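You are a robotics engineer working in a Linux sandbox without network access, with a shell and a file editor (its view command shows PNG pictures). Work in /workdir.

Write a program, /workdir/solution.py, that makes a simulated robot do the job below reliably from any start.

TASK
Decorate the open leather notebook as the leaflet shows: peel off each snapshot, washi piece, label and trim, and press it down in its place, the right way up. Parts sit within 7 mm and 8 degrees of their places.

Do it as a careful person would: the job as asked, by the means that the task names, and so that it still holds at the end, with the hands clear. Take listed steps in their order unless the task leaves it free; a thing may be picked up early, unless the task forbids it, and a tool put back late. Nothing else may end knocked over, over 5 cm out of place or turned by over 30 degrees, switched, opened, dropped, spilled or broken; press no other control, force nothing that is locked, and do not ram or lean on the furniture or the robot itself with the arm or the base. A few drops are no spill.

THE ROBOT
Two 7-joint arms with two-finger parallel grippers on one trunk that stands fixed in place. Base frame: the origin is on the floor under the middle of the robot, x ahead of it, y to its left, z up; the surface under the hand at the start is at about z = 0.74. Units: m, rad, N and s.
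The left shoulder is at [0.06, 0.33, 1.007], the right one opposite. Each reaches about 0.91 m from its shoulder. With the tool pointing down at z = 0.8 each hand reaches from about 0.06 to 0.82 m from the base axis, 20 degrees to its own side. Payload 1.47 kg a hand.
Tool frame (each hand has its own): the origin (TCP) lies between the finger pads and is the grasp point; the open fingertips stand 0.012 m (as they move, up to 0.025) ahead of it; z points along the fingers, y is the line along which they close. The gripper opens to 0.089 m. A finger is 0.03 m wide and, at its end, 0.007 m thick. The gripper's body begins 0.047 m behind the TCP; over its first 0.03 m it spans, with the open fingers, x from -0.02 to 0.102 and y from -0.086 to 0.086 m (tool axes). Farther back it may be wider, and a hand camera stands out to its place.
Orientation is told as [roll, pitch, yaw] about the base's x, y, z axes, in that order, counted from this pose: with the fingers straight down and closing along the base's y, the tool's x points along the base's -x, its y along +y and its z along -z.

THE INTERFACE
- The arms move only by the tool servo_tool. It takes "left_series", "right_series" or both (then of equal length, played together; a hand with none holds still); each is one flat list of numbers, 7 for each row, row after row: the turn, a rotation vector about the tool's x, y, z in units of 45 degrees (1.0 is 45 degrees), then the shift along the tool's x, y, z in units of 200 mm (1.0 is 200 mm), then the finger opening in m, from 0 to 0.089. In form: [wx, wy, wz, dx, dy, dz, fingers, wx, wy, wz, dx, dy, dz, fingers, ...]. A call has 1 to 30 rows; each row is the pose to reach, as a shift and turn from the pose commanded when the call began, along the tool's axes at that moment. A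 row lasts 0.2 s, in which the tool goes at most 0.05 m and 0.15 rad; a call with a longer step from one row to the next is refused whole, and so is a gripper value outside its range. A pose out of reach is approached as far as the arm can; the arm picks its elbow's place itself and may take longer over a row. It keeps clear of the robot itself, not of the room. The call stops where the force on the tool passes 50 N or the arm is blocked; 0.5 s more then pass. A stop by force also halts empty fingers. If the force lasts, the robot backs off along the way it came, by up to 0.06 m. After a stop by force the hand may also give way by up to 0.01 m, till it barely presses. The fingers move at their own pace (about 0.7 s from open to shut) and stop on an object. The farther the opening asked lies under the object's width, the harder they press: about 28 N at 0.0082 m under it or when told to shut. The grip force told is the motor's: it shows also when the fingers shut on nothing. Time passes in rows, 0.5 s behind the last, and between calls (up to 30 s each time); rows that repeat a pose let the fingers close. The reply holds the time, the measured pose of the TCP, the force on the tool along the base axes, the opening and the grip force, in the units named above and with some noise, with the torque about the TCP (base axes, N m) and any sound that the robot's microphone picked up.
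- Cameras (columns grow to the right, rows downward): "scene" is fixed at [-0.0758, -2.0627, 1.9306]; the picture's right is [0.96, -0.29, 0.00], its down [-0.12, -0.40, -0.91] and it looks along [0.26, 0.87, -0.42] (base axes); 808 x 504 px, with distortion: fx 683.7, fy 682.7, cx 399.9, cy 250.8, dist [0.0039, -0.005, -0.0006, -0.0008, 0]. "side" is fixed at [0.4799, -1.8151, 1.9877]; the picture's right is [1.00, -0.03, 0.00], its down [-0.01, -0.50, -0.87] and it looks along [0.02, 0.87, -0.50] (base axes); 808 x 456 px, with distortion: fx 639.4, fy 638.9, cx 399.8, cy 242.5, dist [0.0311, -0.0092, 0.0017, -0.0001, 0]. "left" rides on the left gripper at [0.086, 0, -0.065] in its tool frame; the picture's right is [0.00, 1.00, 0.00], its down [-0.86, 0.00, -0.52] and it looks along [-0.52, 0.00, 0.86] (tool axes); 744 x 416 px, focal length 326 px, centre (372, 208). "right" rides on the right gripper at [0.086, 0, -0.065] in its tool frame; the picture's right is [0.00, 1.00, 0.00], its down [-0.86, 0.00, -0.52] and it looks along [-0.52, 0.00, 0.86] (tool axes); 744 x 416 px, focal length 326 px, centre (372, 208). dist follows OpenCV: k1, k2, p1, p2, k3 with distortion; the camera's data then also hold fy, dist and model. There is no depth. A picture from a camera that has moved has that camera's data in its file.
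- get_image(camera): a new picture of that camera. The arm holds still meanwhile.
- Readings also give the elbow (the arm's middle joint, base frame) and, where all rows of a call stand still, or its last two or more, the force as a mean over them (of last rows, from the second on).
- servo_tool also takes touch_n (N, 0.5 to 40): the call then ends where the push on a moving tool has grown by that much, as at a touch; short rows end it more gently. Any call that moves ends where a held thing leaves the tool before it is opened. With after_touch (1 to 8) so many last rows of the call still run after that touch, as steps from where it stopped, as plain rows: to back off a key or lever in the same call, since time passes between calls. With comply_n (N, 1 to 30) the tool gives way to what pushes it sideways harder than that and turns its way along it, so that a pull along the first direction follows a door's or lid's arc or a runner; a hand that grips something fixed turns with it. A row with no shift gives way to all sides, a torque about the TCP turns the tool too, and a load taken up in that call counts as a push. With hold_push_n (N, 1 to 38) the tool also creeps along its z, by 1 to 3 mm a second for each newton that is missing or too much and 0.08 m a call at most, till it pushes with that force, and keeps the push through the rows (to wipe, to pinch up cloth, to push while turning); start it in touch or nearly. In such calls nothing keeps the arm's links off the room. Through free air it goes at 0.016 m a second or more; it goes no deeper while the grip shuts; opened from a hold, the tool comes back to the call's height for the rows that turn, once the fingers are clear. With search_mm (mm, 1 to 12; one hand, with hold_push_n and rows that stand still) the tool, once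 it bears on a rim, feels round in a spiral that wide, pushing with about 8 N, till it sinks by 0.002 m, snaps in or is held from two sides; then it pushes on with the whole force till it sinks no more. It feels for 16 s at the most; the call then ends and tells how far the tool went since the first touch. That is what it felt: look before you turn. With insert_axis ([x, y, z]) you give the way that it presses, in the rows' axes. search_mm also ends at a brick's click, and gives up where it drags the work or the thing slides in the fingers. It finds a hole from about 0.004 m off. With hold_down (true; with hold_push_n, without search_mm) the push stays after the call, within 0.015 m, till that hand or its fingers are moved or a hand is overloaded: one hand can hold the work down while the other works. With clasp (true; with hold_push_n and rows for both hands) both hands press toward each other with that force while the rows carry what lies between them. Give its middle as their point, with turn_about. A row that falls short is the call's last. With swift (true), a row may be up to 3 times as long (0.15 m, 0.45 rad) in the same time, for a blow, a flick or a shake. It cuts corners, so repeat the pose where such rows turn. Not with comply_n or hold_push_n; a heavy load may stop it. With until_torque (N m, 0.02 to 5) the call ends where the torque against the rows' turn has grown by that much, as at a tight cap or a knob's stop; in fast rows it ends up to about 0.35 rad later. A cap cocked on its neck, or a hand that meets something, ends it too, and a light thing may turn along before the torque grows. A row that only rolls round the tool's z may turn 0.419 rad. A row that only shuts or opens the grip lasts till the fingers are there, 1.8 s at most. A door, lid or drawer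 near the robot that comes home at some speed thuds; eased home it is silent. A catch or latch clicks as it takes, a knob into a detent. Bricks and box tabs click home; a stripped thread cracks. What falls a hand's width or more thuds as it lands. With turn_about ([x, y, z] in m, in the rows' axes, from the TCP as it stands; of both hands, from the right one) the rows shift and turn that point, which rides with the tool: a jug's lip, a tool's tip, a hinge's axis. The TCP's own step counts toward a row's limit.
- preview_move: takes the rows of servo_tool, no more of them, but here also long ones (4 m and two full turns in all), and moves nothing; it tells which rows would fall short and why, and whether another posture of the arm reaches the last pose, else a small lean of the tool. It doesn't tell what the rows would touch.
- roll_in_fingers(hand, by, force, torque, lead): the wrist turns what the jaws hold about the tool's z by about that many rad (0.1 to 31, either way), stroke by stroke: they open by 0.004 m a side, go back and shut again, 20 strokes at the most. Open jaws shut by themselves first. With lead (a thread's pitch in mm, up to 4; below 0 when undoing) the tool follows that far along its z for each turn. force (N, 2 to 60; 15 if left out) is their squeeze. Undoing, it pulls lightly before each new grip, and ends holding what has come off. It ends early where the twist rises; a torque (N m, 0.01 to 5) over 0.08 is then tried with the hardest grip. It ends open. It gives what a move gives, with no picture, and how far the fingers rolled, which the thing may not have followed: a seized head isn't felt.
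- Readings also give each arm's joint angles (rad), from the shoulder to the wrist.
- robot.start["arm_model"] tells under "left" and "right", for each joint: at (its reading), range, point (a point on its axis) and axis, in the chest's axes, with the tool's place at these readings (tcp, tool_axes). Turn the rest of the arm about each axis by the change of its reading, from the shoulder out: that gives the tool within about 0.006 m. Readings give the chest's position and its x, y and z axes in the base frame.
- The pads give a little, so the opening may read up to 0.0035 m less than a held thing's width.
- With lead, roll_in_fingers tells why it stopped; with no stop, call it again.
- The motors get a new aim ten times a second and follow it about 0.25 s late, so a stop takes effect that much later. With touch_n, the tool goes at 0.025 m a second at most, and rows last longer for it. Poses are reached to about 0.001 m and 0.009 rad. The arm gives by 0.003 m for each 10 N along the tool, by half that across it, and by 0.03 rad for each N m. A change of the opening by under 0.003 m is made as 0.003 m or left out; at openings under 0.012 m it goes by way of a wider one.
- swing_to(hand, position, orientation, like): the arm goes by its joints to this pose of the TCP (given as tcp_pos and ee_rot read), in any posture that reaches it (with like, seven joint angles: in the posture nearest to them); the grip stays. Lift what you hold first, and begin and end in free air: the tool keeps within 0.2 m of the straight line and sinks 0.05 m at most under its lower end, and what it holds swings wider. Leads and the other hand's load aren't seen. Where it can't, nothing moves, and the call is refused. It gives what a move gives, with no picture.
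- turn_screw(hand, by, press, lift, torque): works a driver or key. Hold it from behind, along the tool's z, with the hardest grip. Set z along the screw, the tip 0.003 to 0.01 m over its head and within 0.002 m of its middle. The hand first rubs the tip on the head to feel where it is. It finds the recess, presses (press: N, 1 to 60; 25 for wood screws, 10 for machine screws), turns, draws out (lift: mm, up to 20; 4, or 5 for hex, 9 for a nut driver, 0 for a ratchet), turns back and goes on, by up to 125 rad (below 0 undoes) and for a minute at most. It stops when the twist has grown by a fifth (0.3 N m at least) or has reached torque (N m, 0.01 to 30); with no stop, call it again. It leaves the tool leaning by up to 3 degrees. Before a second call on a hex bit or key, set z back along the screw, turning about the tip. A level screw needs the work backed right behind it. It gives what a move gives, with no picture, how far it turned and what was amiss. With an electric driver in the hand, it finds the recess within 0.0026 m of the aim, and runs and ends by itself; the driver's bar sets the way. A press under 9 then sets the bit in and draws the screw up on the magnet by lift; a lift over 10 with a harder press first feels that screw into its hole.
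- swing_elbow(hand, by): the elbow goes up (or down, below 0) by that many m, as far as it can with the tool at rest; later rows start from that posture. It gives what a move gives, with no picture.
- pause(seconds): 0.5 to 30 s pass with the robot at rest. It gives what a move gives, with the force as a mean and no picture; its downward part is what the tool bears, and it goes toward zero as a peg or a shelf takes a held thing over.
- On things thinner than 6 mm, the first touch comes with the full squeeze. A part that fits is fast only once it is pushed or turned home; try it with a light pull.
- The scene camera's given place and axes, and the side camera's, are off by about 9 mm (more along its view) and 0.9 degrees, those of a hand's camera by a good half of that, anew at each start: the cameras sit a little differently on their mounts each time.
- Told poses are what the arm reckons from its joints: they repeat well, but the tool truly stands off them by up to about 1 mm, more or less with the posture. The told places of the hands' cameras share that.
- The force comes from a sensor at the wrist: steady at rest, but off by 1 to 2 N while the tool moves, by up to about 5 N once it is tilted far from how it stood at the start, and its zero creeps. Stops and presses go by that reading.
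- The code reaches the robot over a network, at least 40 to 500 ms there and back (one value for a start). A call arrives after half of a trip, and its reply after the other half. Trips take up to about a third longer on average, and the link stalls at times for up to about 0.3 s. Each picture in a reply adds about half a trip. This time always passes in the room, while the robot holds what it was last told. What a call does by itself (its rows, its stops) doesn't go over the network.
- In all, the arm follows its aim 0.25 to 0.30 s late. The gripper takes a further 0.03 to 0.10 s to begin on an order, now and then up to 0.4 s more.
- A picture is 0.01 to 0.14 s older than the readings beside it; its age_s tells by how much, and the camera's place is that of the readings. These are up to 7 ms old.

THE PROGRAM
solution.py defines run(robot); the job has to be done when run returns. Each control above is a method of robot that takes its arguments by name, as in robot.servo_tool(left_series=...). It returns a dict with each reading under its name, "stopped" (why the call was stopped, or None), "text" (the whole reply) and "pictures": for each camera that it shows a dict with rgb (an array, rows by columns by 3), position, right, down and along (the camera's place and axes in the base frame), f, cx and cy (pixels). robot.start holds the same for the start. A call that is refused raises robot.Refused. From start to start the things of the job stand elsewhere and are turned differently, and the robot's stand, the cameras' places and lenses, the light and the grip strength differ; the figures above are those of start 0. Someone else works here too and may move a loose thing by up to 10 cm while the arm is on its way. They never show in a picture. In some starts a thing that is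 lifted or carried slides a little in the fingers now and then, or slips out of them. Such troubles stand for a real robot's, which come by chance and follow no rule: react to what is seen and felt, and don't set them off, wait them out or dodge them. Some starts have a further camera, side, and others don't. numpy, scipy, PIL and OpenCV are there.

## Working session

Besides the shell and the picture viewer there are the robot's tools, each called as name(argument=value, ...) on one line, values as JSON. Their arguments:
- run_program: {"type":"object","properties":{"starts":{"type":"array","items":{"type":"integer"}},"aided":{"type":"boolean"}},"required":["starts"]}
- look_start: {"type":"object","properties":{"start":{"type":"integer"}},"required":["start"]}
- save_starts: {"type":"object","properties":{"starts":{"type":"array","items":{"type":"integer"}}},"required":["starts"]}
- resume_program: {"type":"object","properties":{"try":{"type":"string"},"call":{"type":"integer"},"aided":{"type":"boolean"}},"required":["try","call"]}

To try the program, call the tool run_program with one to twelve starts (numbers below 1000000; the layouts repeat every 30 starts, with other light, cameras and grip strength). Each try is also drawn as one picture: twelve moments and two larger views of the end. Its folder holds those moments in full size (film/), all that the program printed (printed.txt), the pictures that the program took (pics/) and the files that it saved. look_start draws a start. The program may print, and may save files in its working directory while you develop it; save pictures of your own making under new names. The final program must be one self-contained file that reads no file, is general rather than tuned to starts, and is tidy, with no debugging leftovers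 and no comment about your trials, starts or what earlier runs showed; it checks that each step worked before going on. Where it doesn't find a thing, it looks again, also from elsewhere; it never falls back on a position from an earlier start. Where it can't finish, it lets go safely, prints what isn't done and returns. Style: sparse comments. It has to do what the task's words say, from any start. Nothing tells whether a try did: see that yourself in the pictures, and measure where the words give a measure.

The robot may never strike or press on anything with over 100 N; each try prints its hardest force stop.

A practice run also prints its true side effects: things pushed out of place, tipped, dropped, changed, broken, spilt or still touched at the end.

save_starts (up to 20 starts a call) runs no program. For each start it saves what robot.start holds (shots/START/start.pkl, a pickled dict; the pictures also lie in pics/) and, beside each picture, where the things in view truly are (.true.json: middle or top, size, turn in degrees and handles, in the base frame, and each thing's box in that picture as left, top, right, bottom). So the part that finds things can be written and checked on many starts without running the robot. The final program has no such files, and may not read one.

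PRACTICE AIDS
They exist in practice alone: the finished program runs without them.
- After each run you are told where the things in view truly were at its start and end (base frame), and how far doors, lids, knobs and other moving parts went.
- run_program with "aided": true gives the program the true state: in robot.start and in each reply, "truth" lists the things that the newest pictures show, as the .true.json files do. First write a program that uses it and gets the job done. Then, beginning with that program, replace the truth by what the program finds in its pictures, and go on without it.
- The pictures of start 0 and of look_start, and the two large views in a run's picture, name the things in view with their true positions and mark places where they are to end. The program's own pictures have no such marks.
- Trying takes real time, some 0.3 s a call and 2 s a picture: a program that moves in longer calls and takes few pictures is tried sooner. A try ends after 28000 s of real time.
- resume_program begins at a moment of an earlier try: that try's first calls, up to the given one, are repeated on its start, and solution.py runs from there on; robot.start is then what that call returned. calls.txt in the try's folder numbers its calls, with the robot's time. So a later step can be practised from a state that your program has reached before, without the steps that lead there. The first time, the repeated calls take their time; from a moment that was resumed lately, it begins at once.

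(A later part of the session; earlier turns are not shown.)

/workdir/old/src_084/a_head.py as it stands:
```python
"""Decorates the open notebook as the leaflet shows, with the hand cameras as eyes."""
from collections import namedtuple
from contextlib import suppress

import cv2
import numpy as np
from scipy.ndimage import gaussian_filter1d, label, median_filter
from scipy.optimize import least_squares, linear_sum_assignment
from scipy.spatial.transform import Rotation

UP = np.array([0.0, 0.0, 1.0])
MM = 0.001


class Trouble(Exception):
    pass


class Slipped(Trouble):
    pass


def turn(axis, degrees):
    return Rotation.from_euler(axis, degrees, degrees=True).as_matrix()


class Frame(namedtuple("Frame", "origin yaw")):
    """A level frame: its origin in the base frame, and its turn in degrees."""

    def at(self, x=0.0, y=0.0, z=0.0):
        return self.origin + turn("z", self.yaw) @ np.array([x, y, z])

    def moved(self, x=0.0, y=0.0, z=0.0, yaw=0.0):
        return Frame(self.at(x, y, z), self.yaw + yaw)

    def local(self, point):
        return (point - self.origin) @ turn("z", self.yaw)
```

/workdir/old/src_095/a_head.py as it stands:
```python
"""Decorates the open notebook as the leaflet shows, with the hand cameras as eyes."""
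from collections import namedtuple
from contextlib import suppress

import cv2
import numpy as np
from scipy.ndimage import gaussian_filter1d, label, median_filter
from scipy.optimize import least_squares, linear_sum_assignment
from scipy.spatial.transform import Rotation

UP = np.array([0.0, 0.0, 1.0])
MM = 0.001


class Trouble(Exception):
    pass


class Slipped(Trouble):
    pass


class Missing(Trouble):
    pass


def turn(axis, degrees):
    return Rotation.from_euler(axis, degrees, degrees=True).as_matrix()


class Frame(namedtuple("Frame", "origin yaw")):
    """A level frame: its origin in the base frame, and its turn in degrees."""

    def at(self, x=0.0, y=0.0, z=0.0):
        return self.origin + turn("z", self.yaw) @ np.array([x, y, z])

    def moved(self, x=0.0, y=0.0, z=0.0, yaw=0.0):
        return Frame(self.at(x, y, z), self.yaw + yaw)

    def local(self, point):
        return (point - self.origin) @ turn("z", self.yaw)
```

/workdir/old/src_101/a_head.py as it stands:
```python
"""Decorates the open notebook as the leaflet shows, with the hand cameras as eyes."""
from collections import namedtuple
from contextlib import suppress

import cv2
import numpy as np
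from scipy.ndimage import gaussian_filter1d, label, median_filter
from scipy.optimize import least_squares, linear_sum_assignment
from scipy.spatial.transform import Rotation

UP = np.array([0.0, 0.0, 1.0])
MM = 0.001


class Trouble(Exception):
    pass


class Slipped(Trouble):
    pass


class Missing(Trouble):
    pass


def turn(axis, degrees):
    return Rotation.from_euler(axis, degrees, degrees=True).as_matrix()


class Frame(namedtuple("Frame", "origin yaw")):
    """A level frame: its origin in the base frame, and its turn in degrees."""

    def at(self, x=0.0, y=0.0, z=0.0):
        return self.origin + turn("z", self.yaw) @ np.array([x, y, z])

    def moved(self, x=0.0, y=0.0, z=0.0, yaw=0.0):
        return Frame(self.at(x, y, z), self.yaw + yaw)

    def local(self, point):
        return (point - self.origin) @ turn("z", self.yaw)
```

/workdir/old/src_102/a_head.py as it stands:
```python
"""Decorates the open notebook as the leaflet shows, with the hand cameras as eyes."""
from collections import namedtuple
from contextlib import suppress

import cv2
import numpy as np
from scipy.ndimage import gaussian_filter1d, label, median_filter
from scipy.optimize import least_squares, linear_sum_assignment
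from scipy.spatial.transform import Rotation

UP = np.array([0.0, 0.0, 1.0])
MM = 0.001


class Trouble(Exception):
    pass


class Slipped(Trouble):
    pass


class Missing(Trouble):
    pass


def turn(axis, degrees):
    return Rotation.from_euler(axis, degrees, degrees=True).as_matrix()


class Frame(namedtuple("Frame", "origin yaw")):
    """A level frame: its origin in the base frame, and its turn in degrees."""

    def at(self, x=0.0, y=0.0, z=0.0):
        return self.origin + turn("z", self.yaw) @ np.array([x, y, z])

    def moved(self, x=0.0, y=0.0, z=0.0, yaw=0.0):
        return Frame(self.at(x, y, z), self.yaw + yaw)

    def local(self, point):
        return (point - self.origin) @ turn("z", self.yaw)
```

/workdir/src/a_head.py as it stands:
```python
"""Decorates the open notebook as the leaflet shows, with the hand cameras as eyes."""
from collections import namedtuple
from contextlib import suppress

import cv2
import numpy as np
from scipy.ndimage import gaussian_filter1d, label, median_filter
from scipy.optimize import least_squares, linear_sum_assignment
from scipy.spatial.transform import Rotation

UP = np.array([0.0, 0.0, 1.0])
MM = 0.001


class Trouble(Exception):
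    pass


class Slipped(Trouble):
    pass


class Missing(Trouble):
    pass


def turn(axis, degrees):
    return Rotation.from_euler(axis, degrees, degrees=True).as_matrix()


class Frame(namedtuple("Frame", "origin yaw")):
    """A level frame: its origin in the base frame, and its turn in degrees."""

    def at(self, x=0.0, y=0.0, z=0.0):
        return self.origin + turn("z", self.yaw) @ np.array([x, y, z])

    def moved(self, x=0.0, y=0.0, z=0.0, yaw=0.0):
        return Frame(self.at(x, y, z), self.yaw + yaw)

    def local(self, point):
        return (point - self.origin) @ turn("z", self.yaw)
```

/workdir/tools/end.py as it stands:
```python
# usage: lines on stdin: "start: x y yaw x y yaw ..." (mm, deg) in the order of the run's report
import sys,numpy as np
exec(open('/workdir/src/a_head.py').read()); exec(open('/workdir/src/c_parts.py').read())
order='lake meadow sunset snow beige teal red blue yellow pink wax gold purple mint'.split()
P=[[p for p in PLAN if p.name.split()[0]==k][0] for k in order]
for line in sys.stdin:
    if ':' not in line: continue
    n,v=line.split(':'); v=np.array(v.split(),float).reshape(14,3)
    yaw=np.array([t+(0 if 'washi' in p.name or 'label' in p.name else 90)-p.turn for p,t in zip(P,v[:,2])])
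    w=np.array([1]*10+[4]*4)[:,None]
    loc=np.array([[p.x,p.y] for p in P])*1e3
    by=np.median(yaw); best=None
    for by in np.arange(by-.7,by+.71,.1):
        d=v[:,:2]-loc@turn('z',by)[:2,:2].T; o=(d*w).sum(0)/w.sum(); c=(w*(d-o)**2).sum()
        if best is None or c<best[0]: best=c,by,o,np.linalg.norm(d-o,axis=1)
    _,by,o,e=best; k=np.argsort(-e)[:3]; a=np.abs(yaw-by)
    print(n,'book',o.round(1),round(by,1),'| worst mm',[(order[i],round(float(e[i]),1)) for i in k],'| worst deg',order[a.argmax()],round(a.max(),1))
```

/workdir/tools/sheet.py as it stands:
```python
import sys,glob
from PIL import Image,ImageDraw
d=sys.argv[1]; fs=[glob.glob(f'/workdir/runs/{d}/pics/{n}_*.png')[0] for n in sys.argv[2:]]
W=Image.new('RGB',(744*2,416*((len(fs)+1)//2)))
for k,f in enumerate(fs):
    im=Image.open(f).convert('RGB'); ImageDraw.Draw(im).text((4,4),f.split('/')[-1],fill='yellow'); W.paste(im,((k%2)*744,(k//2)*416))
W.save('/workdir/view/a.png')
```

run_program(starts=[128,135,122,137,127,140,146,150,155,159])

```text
start 128: the program ran to its end; ended at 964 s after 474 calls; force stops 0; side effects: none; picture: runs/102_start128/film.png
truly, at the start (base frame, m): small lake snapshot middle [0.548, 0.297, 0.819], turned -90.0 degrees; small meadow snapshot middle [0.536, 0.192, 0.819], turned -90.0 degrees; small sunset snapshot middle [0.536, -0.192, 0.819], turned -90.0 degrees; small snow snapshot middle [0.546, -0.297, 0.819], turned -90.0 degrees; long beige washi piece middle [0.398, 0.215, 0.787], turned 0.0 degrees; long teal washi piece middle [0.398, 0.165, 0.787], turned 0.0 degrees; long red washi piece middle [0.398, -0.165, 0.787], turned 0.0 degrees; long blue washi piece middle [0.398, -0.215, 0.787], turned 0.0 degrees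; yellow caption label middle [0.535, 0.382, 0.819], turned 0.0 degrees; pink caption label middle [0.535, -0.382, 0.819], turned 0.0 degrees; stick-on wax seal middle [0.387, 0.29, 0.79], turned -90.0 degrees; stick-on gold star middle [0.388, 0.36, 0.79], turned -90.0 degrees; stick-on purple heart middle [0.387, -0.29, 0.79], turned -90.0 degrees; stick-on mint button middle [0.387, -0.36, 0.79], turned -90.0 degrees; sticker project board middle [0.455, 0.0, 0.779], turned -90.0 degrees; open leather notebook middle [0.49, 0.0, 0.75], turned -90.0 degrees
truly, at the end (base frame, m): small lake snapshot middle [0.548, 0.073, 0.753], turned -91.0 degrees; small meadow snapshot middle [0.448, 0.065, 0.753], turned -90.0 degrees; small sunset snapshot middle [0.559, -0.044, 0.753], turned -90.0 degrees; small snow snapshot middle [0.467, -0.058, 0.753], turned -90.0 degrees; long beige washi piece middle [0.493, 0.069, 0.753], turned -91.0 degrees; long teal washi piece middle [0.517, -0.044, 0.753], turned -90.0 degrees; long red washi piece middle [0.419, -0.049, 0.753], turned -91.0 degrees; long blue washi piece middle [0.549, 0.027, 0.753], turned 0.0 degrees; yellow caption label middle [0.407, 0.086, 0.753], turned -90.0 degrees; pink caption label middle [0.396, -0.06, 0.753], turned -91.0 degrees; stick-on wax seal middle [0.404, 0.037, 0.755], turned -91.0 degrees; stick-on gold star middle [0.447, -0.009, 0.756], turned -91.0 degrees; stick-on purple heart middle [0.486, -0.008, 0.756], turned -92.0 degrees; stick-on mint button middle [0.398, -0.012, 0.755], turned -91.0 degrees
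All parts are pressed down in their places.

start 135: the program ran to its end; ended at 803 s after 486 calls; force stops 0; side effects: none; picture: runs/102_start135/film.png
truly, at the start (base frame, m): small lake snapshot middle [0.548, 0.347, 0.819], turned -90.0 degrees; small meadow snapshot middle [0.536, 0.242, 0.819], turned -90.0 degrees; small sunset snapshot middle [0.536, -0.142, 0.819], turned -90.0 degrees; small snow snapshot middle [0.546, -0.247, 0.819], turned -90.0 degrees; long beige washi piece middle [0.398, 0.265, 0.787], turned 0.0 degrees; long teal washi piece middle [0.398, 0.215, 0.787], turned 0.0 degrees; long red washi piece middle [0.398, -0.115, 0.787], turned 0.0 degrees; long blue washi piece middle [0.398, -0.165, 0.787], turned 0.0 degrees; yellow caption label middle [0.535, 0.432, 0.819], turned 0.0 degrees; pink caption label middle [0.535, -0.332, 0.819], turned 0.0 degrees; stick-on wax seal middle [0.387, 0.34, 0.79], turned -90.0 degrees; stick-on gold star middle [0.388, 0.41, 0.79], turned -90.0 degrees; stick-on purple heart middle [0.387, -0.24, 0.79], turned -90.0 degrees; stick-on mint button middle [0.387, -0.31, 0.79], turned -90.0 degrees; sticker project board middle [0.455, 0.05, 0.779], turned -90.0 degrees; open leather notebook middle [0.49, 0.05, 0.75], turned -90.0 degrees
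truly, at the end (base frame, m): small lake snapshot middle [0.551, 0.113, 0.753], turned -92.0 degrees; small meadow snapshot middle [0.453, 0.106, 0.753], turned -91.0 degrees; small sunset snapshot middle [0.559, -0.005, 0.753], turned -91.0 degrees; small snow snapshot middle [0.468, -0.016, 0.753], turned -91.0 degrees; long beige washi piece middle [0.497, 0.113, 0.753], turned -91.0 degrees; long teal washi piece middle [0.519, -0.001, 0.753], turned -91.0 degrees; long red washi piece middle [0.42, -0.006, 0.753], turned -91.0 degrees; long blue washi piece middle [0.551, 0.069, 0.753], turned -2.0 degrees; yellow caption label middle [0.407, 0.127, 0.753], turned -92.0 degrees; pink caption label middle [0.4, -0.015, 0.753], turned -91.0 degrees; stick-on wax seal middle [0.406, 0.08, 0.755], turned -91.0 degrees; stick-on gold star middle [0.447, 0.033, 0.755], turned -92.0 degrees; stick-on purple heart middle [0.488, 0.034, 0.756], turned -90.0 degrees; stick-on mint button middle [0.399, 0.03, 0.756], turned -91.0 degrees
All parts are pressed down in their places.

start 122: the program ran to its end; ended at 935 s after 520 calls; force stops 0; side effects: none; picture: runs/102_start122/film.png
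truly, at the start (base frame, m): small lake snapshot middle [0.648, 0.347, 0.819], turned -90.0 degrees; small meadow snapshot middle [0.636, 0.242, 0.819], turned -90.0 degrees; small sunset snapshot middle [0.636, -0.142, 0.819], turned -90.0 degrees; small snow snapshot middle [0.646, -0.247, 0.819], turned -90.0 degrees; long beige washi piece middle [0.498, 0.265, 0.787], turned 0.0 degrees; long teal washi piece middle [0.498, 0.215, 0.787], turned 0.0 degrees; long red washi piece middle [0.498, -0.115, 0.787], turned 0.0 degrees; long blue washi piece middle [0.498, -0.165, 0.787], turned 0.0 degrees; yellow caption label middle [0.635, 0.432, 0.819], turned 0.0 degrees; pink caption label middle [0.635, -0.332, 0.819], turned 0.0 degrees; stick-on wax seal middle [0.487, 0.34, 0.79], turned -90.0 degrees; stick-on gold star middle [0.488, 0.41, 0.79], turned -90.0 degrees; stick-on purple heart middle [0.487, -0.24, 0.79], turned -90.0 degrees; stick-on mint button middle [0.487, -0.31, 0.79], turned -90.0 degrees; sticker project board middle [0.555, 0.05, 0.779], turned -90.0 degrees; open leather notebook middle [0.59, 0.05, 0.75], turned -90.0 degrees
truly, at the end (base frame, m): small lake snapshot middle [0.651, 0.124, 0.753], turned -90.0 degrees; small meadow snapshot middle [0.549, 0.118, 0.753], turned -90.0 degrees; small sunset snapshot middle [0.66, 0.008, 0.753], turned -90.0 degrees; small snow snapshot middle [0.568, -0.003, 0.753], turned -90.0 degrees; long beige washi piece middle [0.594, 0.121, 0.753], turned -90.0 degrees; long teal washi piece middle [0.619, 0.011, 0.753], turned -91.0 degrees; long red washi piece middle [0.521, 0.003, 0.753], turned -90.0 degrees; long blue washi piece middle [0.651, 0.08, 0.753], turned 0.0 degrees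; yellow caption label middle [0.506, 0.137, 0.753], turned -90.0 degrees; pink caption label middle [0.499, -0.01, 0.753], turned -90.0 degrees; stick-on wax seal middle [0.504, 0.089, 0.755], turned -90.0 degrees; stick-on gold star middle [0.547, 0.043, 0.756], turned -90.0 degrees; stick-on purple heart middle [0.588, 0.043, 0.755], turned -89.0 degrees; stick-on mint button middle [0.499, 0.039, 0.755], turned -90.0 degrees
All parts are pressed down in their places.

start 137: the program ran to its end; ended at 1045 s after 575 calls; force stops 0; side effects: none; picture: runs/102_start137/film.png
truly, at the start (base frame, m): small lake snapshot middle [0.498, 0.347, 0.819], turned -90.0 degrees; small meadow snapshot middle [0.486, 0.242, 0.819], turned -90.0 degrees; small sunset snapshot middle [0.486, -0.142, 0.819], turned -90.0 degrees; small snow snapshot middle [0.496, -0.247, 0.819], turned -90.0 degrees; long beige washi piece middle [0.348, 0.265, 0.787], turned 0.0 degrees; long teal washi piece middle [0.348, 0.215, 0.787], turned 0.0 degrees; long red washi piece middle [0.348, -0.115, 0.787], turned 0.0 degrees; long blue washi piece middle [0.348, -0.165, 0.787], turned 0.0 degrees; yellow caption label middle [0.485, 0.432, 0.819], turned 0.0 degrees; pink caption label middle [0.485, -0.332, 0.819], turned 0.0 degrees; stick-on wax seal middle [0.337, 0.34, 0.79], turned -90.0 degrees; stick-on gold star middle [0.338, 0.41, 0.79], turned -90.0 degrees; stick-on purple heart middle [0.337, -0.24, 0.79], turned -90.0 degrees; stick-on mint button middle [0.337, -0.31, 0.79], turned -90.0 degrees; open leather notebook middle [0.44, 0.05, 0.75], turned -90.0 degrees; sticker project board middle [0.405, 0.05, 0.779], turned -90.0 degrees
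truly, at the end (base frame, m): small lake snapshot middle [0.495, 0.123, 0.753], turned -92.0 degrees; small meadow snapshot middle [0.395, 0.117, 0.753], turned -93.0 degrees; small sunset snapshot middle [0.5, 0.002, 0.753], turned -92.0 degrees; small snow snapshot middle [0.409, -0.009, 0.753], turned -92.0 degrees; long beige washi piece middle [0.44, 0.119, 0.753], turned -92.0 degrees; long teal washi piece middle [0.458, -0.016, 0.754], turned -98.0 degrees; long red washi piece middle [0.362, 0.002, 0.753], turned -92.0 degrees; long blue washi piece middle [0.492, 0.075, 0.753], turned -2.0 degrees; yellow caption label middle [0.353, 0.136, 0.753], turned -92.0 degrees; pink caption label middle [0.338, -0.01, 0.753], turned -92.0 degrees; stick-on wax seal middle [0.348, 0.089, 0.755], turned -93.0 degrees; stick-on gold star middle [0.39, 0.042, 0.755], turned -92.0 degrees; stick-on purple heart middle [0.427, 0.041, 0.755], turned -93.0 degrees; stick-on mint button middle [0.342, 0.038, 0.755], turned -92.0 degrees
teal washi: the right hand was stopped: stopped in row 4 (right hand): the held thing left the tool; the commanded pose is now the measured one
teal washi: it does not show where it should
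teal washi: it sits off its place
teal washi: it does not show where it should
Not done: teal washi

start 127: the program ran to its end; ended at 947 s after 569 calls; force stops 0; side effects: none; picture: runs/102_start127/film.png
truly, at the start (base frame, m): small lake snapshot middle [0.498, 0.397, 0.819], turned -90.0 degrees; small meadow snapshot middle [0.486, 0.292, 0.819], turned -90.0 degrees; small sunset snapshot middle [0.486, -0.092, 0.819], turned -90.0 degrees; small snow snapshot middle [0.496, -0.197, 0.819], turned -90.0 degrees; long beige washi piece middle [0.348, 0.315, 0.787], turned 0.0 degrees; long teal washi piece middle [0.348, 0.265, 0.787], turned 0.0 degrees; long red washi piece middle [0.348, -0.065, 0.787], turned 0.0 degrees; long blue washi piece middle [0.348, -0.115, 0.787], turned 0.0 degrees; yellow caption label middle [0.485, 0.482, 0.819], turned 0.0 degrees; pink caption label middle [0.485, -0.282, 0.819], turned 0.0 degrees; stick-on wax seal middle [0.337, 0.39, 0.79], turned -90.0 degrees; stick-on gold star middle [0.338, 0.46, 0.79], turned -90.0 degrees; stick-on purple heart middle [0.337, -0.19, 0.79], turned -90.0 degrees; stick-on mint button middle [0.337, -0.26, 0.79], turned -90.0 degrees; sticker project board middle [0.405, 0.1, 0.779], turned -90.0 degrees; open leather notebook middle [0.44, 0.1, 0.75], turned -90.0 degrees
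truly, at the end (base frame, m): small lake snapshot middle [0.501, 0.171, 0.753], turned -91.0 degrees; small meadow snapshot middle [0.399, 0.165, 0.753], turned -91.0 degrees; small sunset snapshot middle [0.505, 0.05, 0.753], turned -91.0 degrees; small snow snapshot middle [0.416, 0.042, 0.753], turned -91.0 degrees; long beige washi piece middle [0.446, 0.169, 0.753], turned -91.0 degrees; long teal washi piece middle [0.467, 0.054, 0.753], turned -91.0 degrees; long red washi piece middle [0.367, 0.053, 0.753], turned -91.0 degrees; long blue washi piece middle [0.498, 0.125, 0.753], turned -2.0 degrees; yellow caption label middle [0.359, 0.186, 0.753], turned -91.0 degrees; pink caption label middle [0.346, 0.039, 0.753], turned -91.0 degrees; stick-on wax seal middle [0.353, 0.138, 0.755], turned -93.0 degrees; stick-on gold star middle [0.396, 0.092, 0.755], turned -91.0 degrees; stick-on purple heart middle [0.435, 0.091, 0.755], turned -93.0 degrees; stick-on mint button middle [0.347, 0.087, 0.755], turned -91.0 degrees
pink label: it does not show where it should
pink label: it does not show where it should
pink label: it does not show where it should
pink label: it does not show where it should
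Not done: pink label

start 140: the program ran to its end; ended at 828 s after 491 calls; force stops 0; side effects: none; picture: runs/102_start140/film.png
truly, at the start (base frame, m): small lake snapshot middle [0.548, 0.397, 0.819], turned -90.0 degrees; small meadow snapshot middle [0.536, 0.292, 0.819], turned -90.0 degrees; small sunset snapshot middle [0.536, -0.092, 0.819], turned -90.0 degrees; small snow snapshot middle [0.546, -0.197, 0.819], turned -90.0 degrees; long beige washi piece middle [0.398, 0.315, 0.787], turned 0.0 degrees; long teal washi piece middle [0.398, 0.265, 0.787], turned 0.0 degrees; long red washi piece middle [0.398, -0.065, 0.787], turned 0.0 degrees; long blue washi piece middle [0.398, -0.115, 0.787], turned 0.0 degrees; yellow caption label middle [0.535, 0.482, 0.819], turned 0.0 degrees; pink caption label middle [0.535, -0.282, 0.819], turned 0.0 degrees; stick-on wax seal middle [0.387, 0.39, 0.79], turned -90.0 degrees; stick-on gold star middle [0.388, 0.46, 0.79], turned -90.0 degrees; stick-on purple heart middle [0.387, -0.19, 0.79], turned -90.0 degrees; stick-on mint button middle [0.387, -0.26, 0.79], turned -90.0 degrees; sticker project board middle [0.455, 0.1, 0.779], turned -90.0 degrees; open leather notebook middle [0.49, 0.1, 0.75], turned -90.0 degrees
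truly, at the end (base frame, m): small lake snapshot middle [0.547, 0.165, 0.753], turned -90.0 degrees; small meadow snapshot middle [0.447, 0.159, 0.753], turned -90.0 degrees; small sunset snapshot middle [0.556, 0.051, 0.753], turned -90.0 degrees; small snow snapshot middle [0.466, 0.036, 0.753], turned -90.0 degrees; long beige washi piece middle [0.49, 0.162, 0.753], turned -90.0 degrees; long teal washi piece middle [0.518, 0.05, 0.753], turned -90.0 degrees; long red washi piece middle [0.419, 0.043, 0.753], turned -90.0 degrees; long blue washi piece middle [0.547, 0.119, 0.753], turned 0.0 degrees; yellow caption label middle [0.404, 0.177, 0.753], turned -90.0 degrees; pink caption label middle [0.397, 0.031, 0.753], turned -90.0 degrees; stick-on wax seal middle [0.402, 0.13, 0.755], turned -90.0 degrees; stick-on gold star middle [0.444, 0.083, 0.756], turned -90.0 degrees; stick-on purple heart middle [0.483, 0.084, 0.755], turned -91.0 degrees; stick-on mint button middle [0.398, 0.079, 0.755], turned -90.0 degrees
All parts are pressed down in their places.

start 146: the program ran to its end; ended at 955 s after 526 calls; force stops 0; side effects: none; picture: runs/102_start146/film.png
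truly, at the start (base frame, m): small lake snapshot middle [0.648, 0.347, 0.819], turned -90.0 degrees; small meadow snapshot middle [0.636, 0.242, 0.819], turned -90.0 degrees; small sunset snapshot middle [0.636, -0.142, 0.819], turned -90.0 degrees; small snow snapshot middle [0.646, -0.247, 0.819], turned -90.0 degrees; long beige washi piece middle [0.498, 0.265, 0.787], turned 0.0 degrees; long teal washi piece middle [0.498, 0.215, 0.787], turned 0.0 degrees; long red washi piece middle [0.498, -0.115, 0.787], turned 0.0 degrees; long blue washi piece middle [0.498, -0.165, 0.787], turned 0.0 degrees; yellow caption label middle [0.635, 0.432, 0.819], turned 0.0 degrees; pink caption label middle [0.635, -0.332, 0.819], turned 0.0 degrees; stick-on wax seal middle [0.487, 0.34, 0.79], turned -90.0 degrees; stick-on gold star middle [0.488, 0.41, 0.79], turned -90.0 degrees; stick-on purple heart middle [0.487, -0.24, 0.79], turned -90.0 degrees; stick-on mint button middle [0.487, -0.31, 0.79], turned -90.0 degrees; sticker project board middle [0.555, 0.05, 0.779], turned -90.0 degrees; open leather notebook middle [0.59, 0.05, 0.75], turned -90.0 degrees
truly, at the end (base frame, m): small lake snapshot middle [0.652, 0.118, 0.753], turned -90.0 degrees; small meadow snapshot middle [0.552, 0.112, 0.753], turned -89.0 degrees; small sunset snapshot middle [0.664, 0.002, 0.753], turned -89.0 degrees; small snow snapshot middle [0.571, -0.01, 0.753], turned -89.0 degrees; long beige washi piece middle [0.598, 0.116, 0.753], turned -89.0 degrees; long teal washi piece middle [0.623, 0.004, 0.753], turned -90.0 degrees; long red washi piece middle [0.524, -0.002, 0.753], turned -89.0 degrees; long blue washi piece middle [0.652, 0.074, 0.753], turned 0.0 degrees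; yellow caption label middle [0.509, 0.13, 0.753], turned -90.0 degrees; pink caption label middle [0.501, -0.014, 0.753], turned -90.0 degrees; stick-on wax seal middle [0.508, 0.083, 0.756], turned -90.0 degrees; stick-on gold star middle [0.55, 0.037, 0.756], turned -90.0 degrees; stick-on purple heart middle [0.59, 0.038, 0.755], turned -90.0 degrees; stick-on mint button middle [0.503, 0.033, 0.755], turned -90.0 degrees
All parts are pressed down in their places.

start 150: the program ran to its end; ended at 925 s after 535 calls; force stops 0; side effects: none; picture: runs/102_start150/film.png
truly, at the start (base frame, m): small lake snapshot middle [0.648, 0.397, 0.819], turned -90.0 degrees; small meadow snapshot middle [0.636, 0.292, 0.819], turned -90.0 degrees; small sunset snapshot middle [0.636, -0.092, 0.819], turned -90.0 degrees; small snow snapshot middle [0.646, -0.197, 0.819], turned -90.0 degrees; long beige washi piece middle [0.498, 0.315, 0.787], turned 0.0 degrees; long teal washi piece middle [0.498, 0.265, 0.787], turned 0.0 degrees; long red washi piece middle [0.498, -0.065, 0.787], turned 0.0 degrees; long blue washi piece middle [0.498, -0.115, 0.787], turned 0.0 degrees; yellow caption label middle [0.635, 0.482, 0.819], turned 0.0 degrees; pink caption label middle [0.635, -0.282, 0.819], turned 0.0 degrees; stick-on wax seal middle [0.487, 0.39, 0.79], turned -90.0 degrees; stick-on gold star middle [0.488, 0.46, 0.79], turned -90.0 degrees; stick-on purple heart middle [0.487, -0.19, 0.79], turned -90.0 degrees; stick-on mint button middle [0.487, -0.26, 0.79], turned -90.0 degrees; sticker project board middle [0.555, 0.1, 0.779], turned -90.0 degrees; open leather notebook middle [0.59, 0.1, 0.75], turned -90.0 degrees
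truly, at the end (base frame, m): small lake snapshot middle [0.647, 0.165, 0.753], turned -90.0 degrees; small meadow snapshot middle [0.55, 0.158, 0.753], turned -90.0 degrees; small sunset snapshot middle [0.659, 0.046, 0.753], turned -90.0 degrees; small snow snapshot middle [0.566, 0.035, 0.753], turned -90.0 degrees; long beige washi piece middle [0.595, 0.161, 0.753], turned -96.0 degrees; long teal washi piece middle [0.617, 0.048, 0.753], turned -90.0 degrees; long red washi piece middle [0.52, 0.042, 0.753], turned -90.0 degrees; long blue washi piece middle [0.648, 0.118, 0.753], turned 0.0 degrees; yellow caption label middle [0.507, 0.176, 0.753], turned -90.0 degrees; pink caption label middle [0.496, 0.029, 0.753], turned -90.0 degrees; stick-on wax seal middle [0.503, 0.128, 0.755], turned -91.0 degrees; stick-on gold star middle [0.546, 0.082, 0.755], turned -91.0 degrees; stick-on purple heart middle [0.586, 0.082, 0.755], turned -92.0 degrees; stick-on mint button middle [0.497, 0.078, 0.755], turned -90.0 degrees
All parts are pressed down in their places.

start 155: the program ran to its end; ended at 930 s after 502 calls; force stops 0; side effects: none; picture: runs/102_start155/film.png
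truly, at the start (base frame, m): small lake snapshot middle [0.598, 0.247, 0.819], turned -90.0 degrees; small meadow snapshot middle [0.586, 0.142, 0.819], turned -90.0 degrees; small sunset snapshot middle [0.586, -0.242, 0.819], turned -90.0 degrees; small snow snapshot middle [0.596, -0.347, 0.819], turned -90.0 degrees; long beige washi piece middle [0.448, 0.165, 0.787], turned 0.0 degrees; long teal washi piece middle [0.448, 0.115, 0.787], turned 0.0 degrees; long red washi piece middle [0.448, -0.215, 0.787], turned 0.0 degrees; long blue washi piece middle [0.448, -0.265, 0.787], turned 0.0 degrees; yellow caption label middle [0.585, 0.332, 0.819], turned 0.0 degrees; pink caption label middle [0.585, -0.432, 0.819], turned 0.0 degrees; stick-on wax seal middle [0.437, 0.24, 0.79], turned -90.0 degrees; stick-on gold star middle [0.438, 0.31, 0.79], turned -90.0 degrees; stick-on purple heart middle [0.437, -0.34, 0.79], turned -90.0 degrees; stick-on mint button middle [0.437, -0.41, 0.79], turned -90.0 degrees; sticker project board middle [0.505, -0.05, 0.779], turned -90.0 degrees; open leather notebook middle [0.54, -0.05, 0.75], turned -90.0 degrees
truly, at the end (base frame, m): small lake snapshot middle [0.598, 0.014, 0.753], turned -90.0 degrees; small meadow snapshot middle [0.499, 0.004, 0.753], turned -89.0 degrees; small sunset snapshot middle [0.61, -0.105, 0.753], turned -90.0 degrees; small snow snapshot middle [0.518, -0.116, 0.753], turned -89.0 degrees; long beige washi piece middle [0.545, 0.011, 0.753], turned -90.0 degrees; long teal washi piece middle [0.566, -0.103, 0.753], turned -89.0 degrees; long red washi piece middle [0.47, -0.106, 0.753], turned -90.0 degrees; long blue washi piece middle [0.601, -0.034, 0.753], turned 0.0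 degrees; yellow caption label middle [0.457, 0.025, 0.753], turned -90.0 degrees; pink caption label middle [0.449, -0.121, 0.753], turned -90.0 degrees; stick-on wax seal middle [0.454, -0.024, 0.755], turned -90.0 degrees; stick-on gold star middle [0.498, -0.069, 0.755], turned -89.0 degrees; stick-on purple heart middle [0.539, -0.068, 0.755], turned -91.0 degrees; stick-on mint button middle [0.452, -0.072, 0.756], turned -90.0 degrees
All parts are pressed down in their places.

start 159: the program ran to its end; ended at 948 s after 520 calls; force stops 0; side effects: none; picture: runs/102_start159/film.png
truly, at the start (base frame, m): small lake snapshot middle [0.648, 0.447, 0.819], turned -90.0 degrees; small meadow snapshot middle [0.636, 0.342, 0.819], turned -90.0 degrees; small sunset snapshot middle [0.636, -0.042, 0.819], turned -90.0 degrees; small snow snapshot middle [0.646, -0.147, 0.819], turned -90.0 degrees; long beige washi piece middle [0.498, 0.365, 0.787], turned 0.0 degrees; long teal washi piece middle [0.498, 0.315, 0.787], turned 0.0 degrees; long red washi piece middle [0.498, -0.015, 0.787], turned 0.0 degrees; long blue washi piece middle [0.498, -0.065, 0.787], turned 0.0 degrees; yellow caption label middle [0.635, 0.532, 0.819], turned 0.0 degrees; pink caption label middle [0.635, -0.232, 0.819], turned 0.0 degrees; stick-on wax seal middle [0.487, 0.44, 0.79], turned -90.0 degrees; stick-on gold star middle [0.488, 0.51, 0.79], turned -90.0 degrees; stick-on purple heart middle [0.487, -0.14, 0.79], turned -90.0 degrees; stick-on mint button middle [0.487, -0.21, 0.79], turned -90.0 degrees; sticker project board middle [0.555, 0.15, 0.779], turned -90.0 degrees; open leather notebook middle [0.59, 0.15, 0.75], turned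 -90.0 degrees
truly, at the end (base frame, m): small lake snapshot middle [0.659, 0.212, 0.753], turned -90.0 degrees; small meadow snapshot middle [0.56, 0.204, 0.753], turned -90.0 degrees; small sunset snapshot middle [0.668, 0.094, 0.753], turned -90.0 degrees; small snow snapshot middle [0.575, 0.081, 0.753], turned -90.0 degrees; long beige washi piece middle [0.604, 0.209, 0.753], turned -90.0 degrees; long teal washi piece middle [0.627, 0.094, 0.753], turned -89.0 degrees; long red washi piece middle [0.534, 0.088, 0.754], turned -87.0 degrees; long blue washi piece middle [0.658, 0.167, 0.753], turned 0.0 degrees; yellow caption label middle [0.517, 0.224, 0.753], turned -90.0 degrees; pink caption label middle [0.509, 0.077, 0.753], turned -90.0 degrees; stick-on wax seal middle [0.515, 0.175, 0.755], turned -89.0 degrees; stick-on gold star middle [0.558, 0.129, 0.755], turned -90.0 degrees; stick-on purple heart middle [0.596, 0.129, 0.755], turned -91.0 degrees; stick-on mint button middle [0.509, 0.124, 0.756], turned -90.0 degrees
teal washi: it is not between the fingers
All parts are pressed down in their places.
```

```bash
cd /workdir && cp solution.py old/solution_102.py && cp -r src old/src_102
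```

```text
(no output)
```

```bash
cd /workdir && for r in 127 137; do echo $r; ls runs/102_start$r/pics/*.png | xargs -n1 basename | sed 's/.png//; s/_left/l/; s/_right/r/' | tr '\n' ' '; echo; done; python3 tools/end.py <<'EOF'
128: 548 73 -91 448 65 -90 559 -44 -90 467 -58 -90 493 69 -91 517 -44 -90 419 -49 -91 549 27 0 407 86 -90 396 -60 -91 404 37 -91 447 -9 -91 486 -8 -92 398 -12 -91
135: 551 113 -92 453 106 -91 559 -5 -91 468 -16 -91 497 113 -91 519 -1 -91 420 -6 -91 551 69 -2 407 127 -92 400 -15 -91 406 80 -91 447 33 -92 488 34 -90 399 30 -91
122: 651 124 -90 549 118 -90 660 8 -90 568 -3 -90 594 121 -90 619 11 -91 521 3 -90 651 80 0 506 137 -90 499 -10 -90 504 89 -90 547 43 -90 588 43 -89 499 39 -90
137: 495 123 -92 395 117 -93 500 2 -92 409 -9 -92 440 119 -92 458 -16 -98 362 2 -92 492 75 -2 353 136 -92 338 -10 -92 348 89 -93 390 42 -92 427 41 -93 342 38 -92
127: 501 171 -91 399 165 -91 505 50 -91 416 42 -91 446 169 -91 467 54 -91 367 53 -91 498 125 -2 359 186 -91 346 39 -91 353 138 -93 396 92 -91 435 91 -93 347 87 -91
140: 547 165 -90 447 159 -90 556 51 -90 466 36 -90 490 162 -90 518 50 -90 419 43 -90 547 119 0 404 177 -90 397 31 -90 402 130 -90 444 83 -90 483 84 -91 398 79 -90
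146: 652 118 -90 552 112 -89 664 2 -89 571 -10 -89 598 116 -89 623 4 -90 524 -2 -89 652 74 0 509 130 -90 501 -14 -90 508 83 -90 550 37 -90 590 38 -90 503 33 -90
150: 647 165 -90 550 158 -90 659 46 -90 566 35 -90 595 161 -96 617 48 -90 520 42 -90 648 118 0 507 176 -90 496 29 -90 503 128 -91 546 82 -91 586 82 -92 497 78 -90
155: 598 14 -90 499 4 -89 610 -105 -90 518 -116 -89 545 11 -90 566 -103 -89 470 -106 -90 601 -34 0 457 25 -90 449 -121 -90 454 -24 -90 498 -69 -89 539 -68 -91 452 -72 -90
159: 659 212 -90 560 204 -90 668 94 -90 575 81 -90 604 209 -90 627 94 -89 534 88 -87 658 167 0 517 224 -90 509 77 -90 515 175 -89 558 129 -90 596 129 -91 509 124 -90
EOF
```

```text
127
000l 000r 000_scene 000_side 006l 007r 011l 012r 027l 029l 032l 034l 037l 042r 044r 047r 049r 056r 063l 075l 078l 087l 099l 106l 130l 133l 141l 153l 159r 171r 175r 182r 194r 202l 223l 226l 234l 245l 251r 261r 264r 270r 278r 282r 292r 295r 302r 309r 317l 328l 332l 338l 345l 353l 364l 368l 374l 381l 389r 402r 406r 412r 422l 423r 427l 428r 435l 445l 446r 449l 450r 458l 468l 469r 472l 473r 481l 489l 502l 506l 512l 519l 523l 529l 535l 542l 548l 553l 557l 563l 569l 574l 581l 587l 593l 598l 604l 611l 617l 622l 
137
000l 000r 000_scene 000_side 006l 007r 011l 012r 027l 029l 032l 038l 044l 050r 052r 055r 057r 064r 071l 082l 086l 094l 107l 114l 138l 141l 149l 161l 167r 179r 182r 190r 201r 206r 218r 221r 229r 240r 244r 262l 263r 266l 267r 272l 279r 295r 298r 305r 316l 317r 320l 321r 328l 336l 348l 349r 352l 353r 361l 368l 377r 386r 390r 396r 403r 409l 418l 422l 428l 436l 440l 452l 455l 461l 468l 473l 484l 487l 493l 501l 507l 521l 524l 531l 538l 542l 548l 554l 559l 564l 570l 576l 581l 587l 593l 600l 605l 612l 618l 624l 629l 
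128 book [490.4  10.9] -0.4 | worst mm [('yellow', 2.5), ('meadow', 2.2), ('sunset', 1.9)] | worst deg purple 1.6
135 book [492.1  52.7] -1.0 | worst mm [('pink', 4.2), ('meadow', 3.1), ('beige', 2.5)] | worst deg lake 1.0
122 book [591.4  63.1] -0.0 | worst mm [('teal', 2.7), ('lake', 2.6), ('snow', 1.8)] | worst deg purple 1.0
137 book [434.   58.8] -2.6 | worst mm [('teal', 18.9), ('lake', 4.6), ('purple', 2.3)] | worst deg teal 5.4
127 book [440.  109.7] -1.6 | worst mm [('yellow', 3.1), ('sunset', 2.9), ('beige', 2.2)] | worst deg wax 1.4
140 book [488.7 103.7] 0.2 | worst mm [('teal', 2.5), ('sunset', 2.1), ('blue', 1.8)] | worst deg purple 1.2
146 book [594.5  57.3] -0.0 | worst mm [('sunset', 2.4), ('teal', 2.2), ('lake', 1.7)] | worst deg meadow 1.0
150 book [590.  101.8] -0.3 | worst mm [('yellow', 2.7), ('beige', 2.4), ('sunset', 2.2)] | worst deg beige 5.7
155 book [542.  -48.8] -0.0 | worst mm [('meadow', 3.1), ('teal', 2.8), ('red', 2.6)] | worst deg meadow 1.0
159 book [601.2 149. ] -0.0 | worst mm [('red', 4.5), ('yellow', 2.7), ('snow', 2.5)] | worst deg red 3.0
```

```bash
cd /workdir && python3 tools/sheet.py 102_start127 389 406 412 435 458 481 && cp view/a.png view/b.png && python3 tools/sheet.py 102_start137 244 266 272 279 295 298 305 328 && sed -n 205,232p runs/102_start137/calls.txt | tr '\n' ';'
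```

```text
205 396.7 s servo_tool;206 398.0 s servo_tool;207 399.9 s servo_tool;208 401.2 s servo_tool;209 402.6 s servo_tool;210 404.6 s servo_tool;211 405.5 s servo_tool;212 409.2 s servo_tool;213 411.3 s swing_to;214 414.6 s swing_to;215 416.1 s servo_tool;216 416.3 s get_image;217 416.6 s get_image;218 419.9 s servo_tool;219 421.8 s servo_tool;220 422.0 s get_image;221 422.2 s get_image;222 427.0 s swing_to;223 430.2 s swing_to;224 434.6 s swing_to;225 435.5 s servo_tool;226 435.7 s get_image;227 442.5 s swing_to;228 445.4 s swing_to;229 448.9 s swing_to;230 450.3 s servo_tool;231 450.5 s preview_move;232 450.7 s get_image;
```

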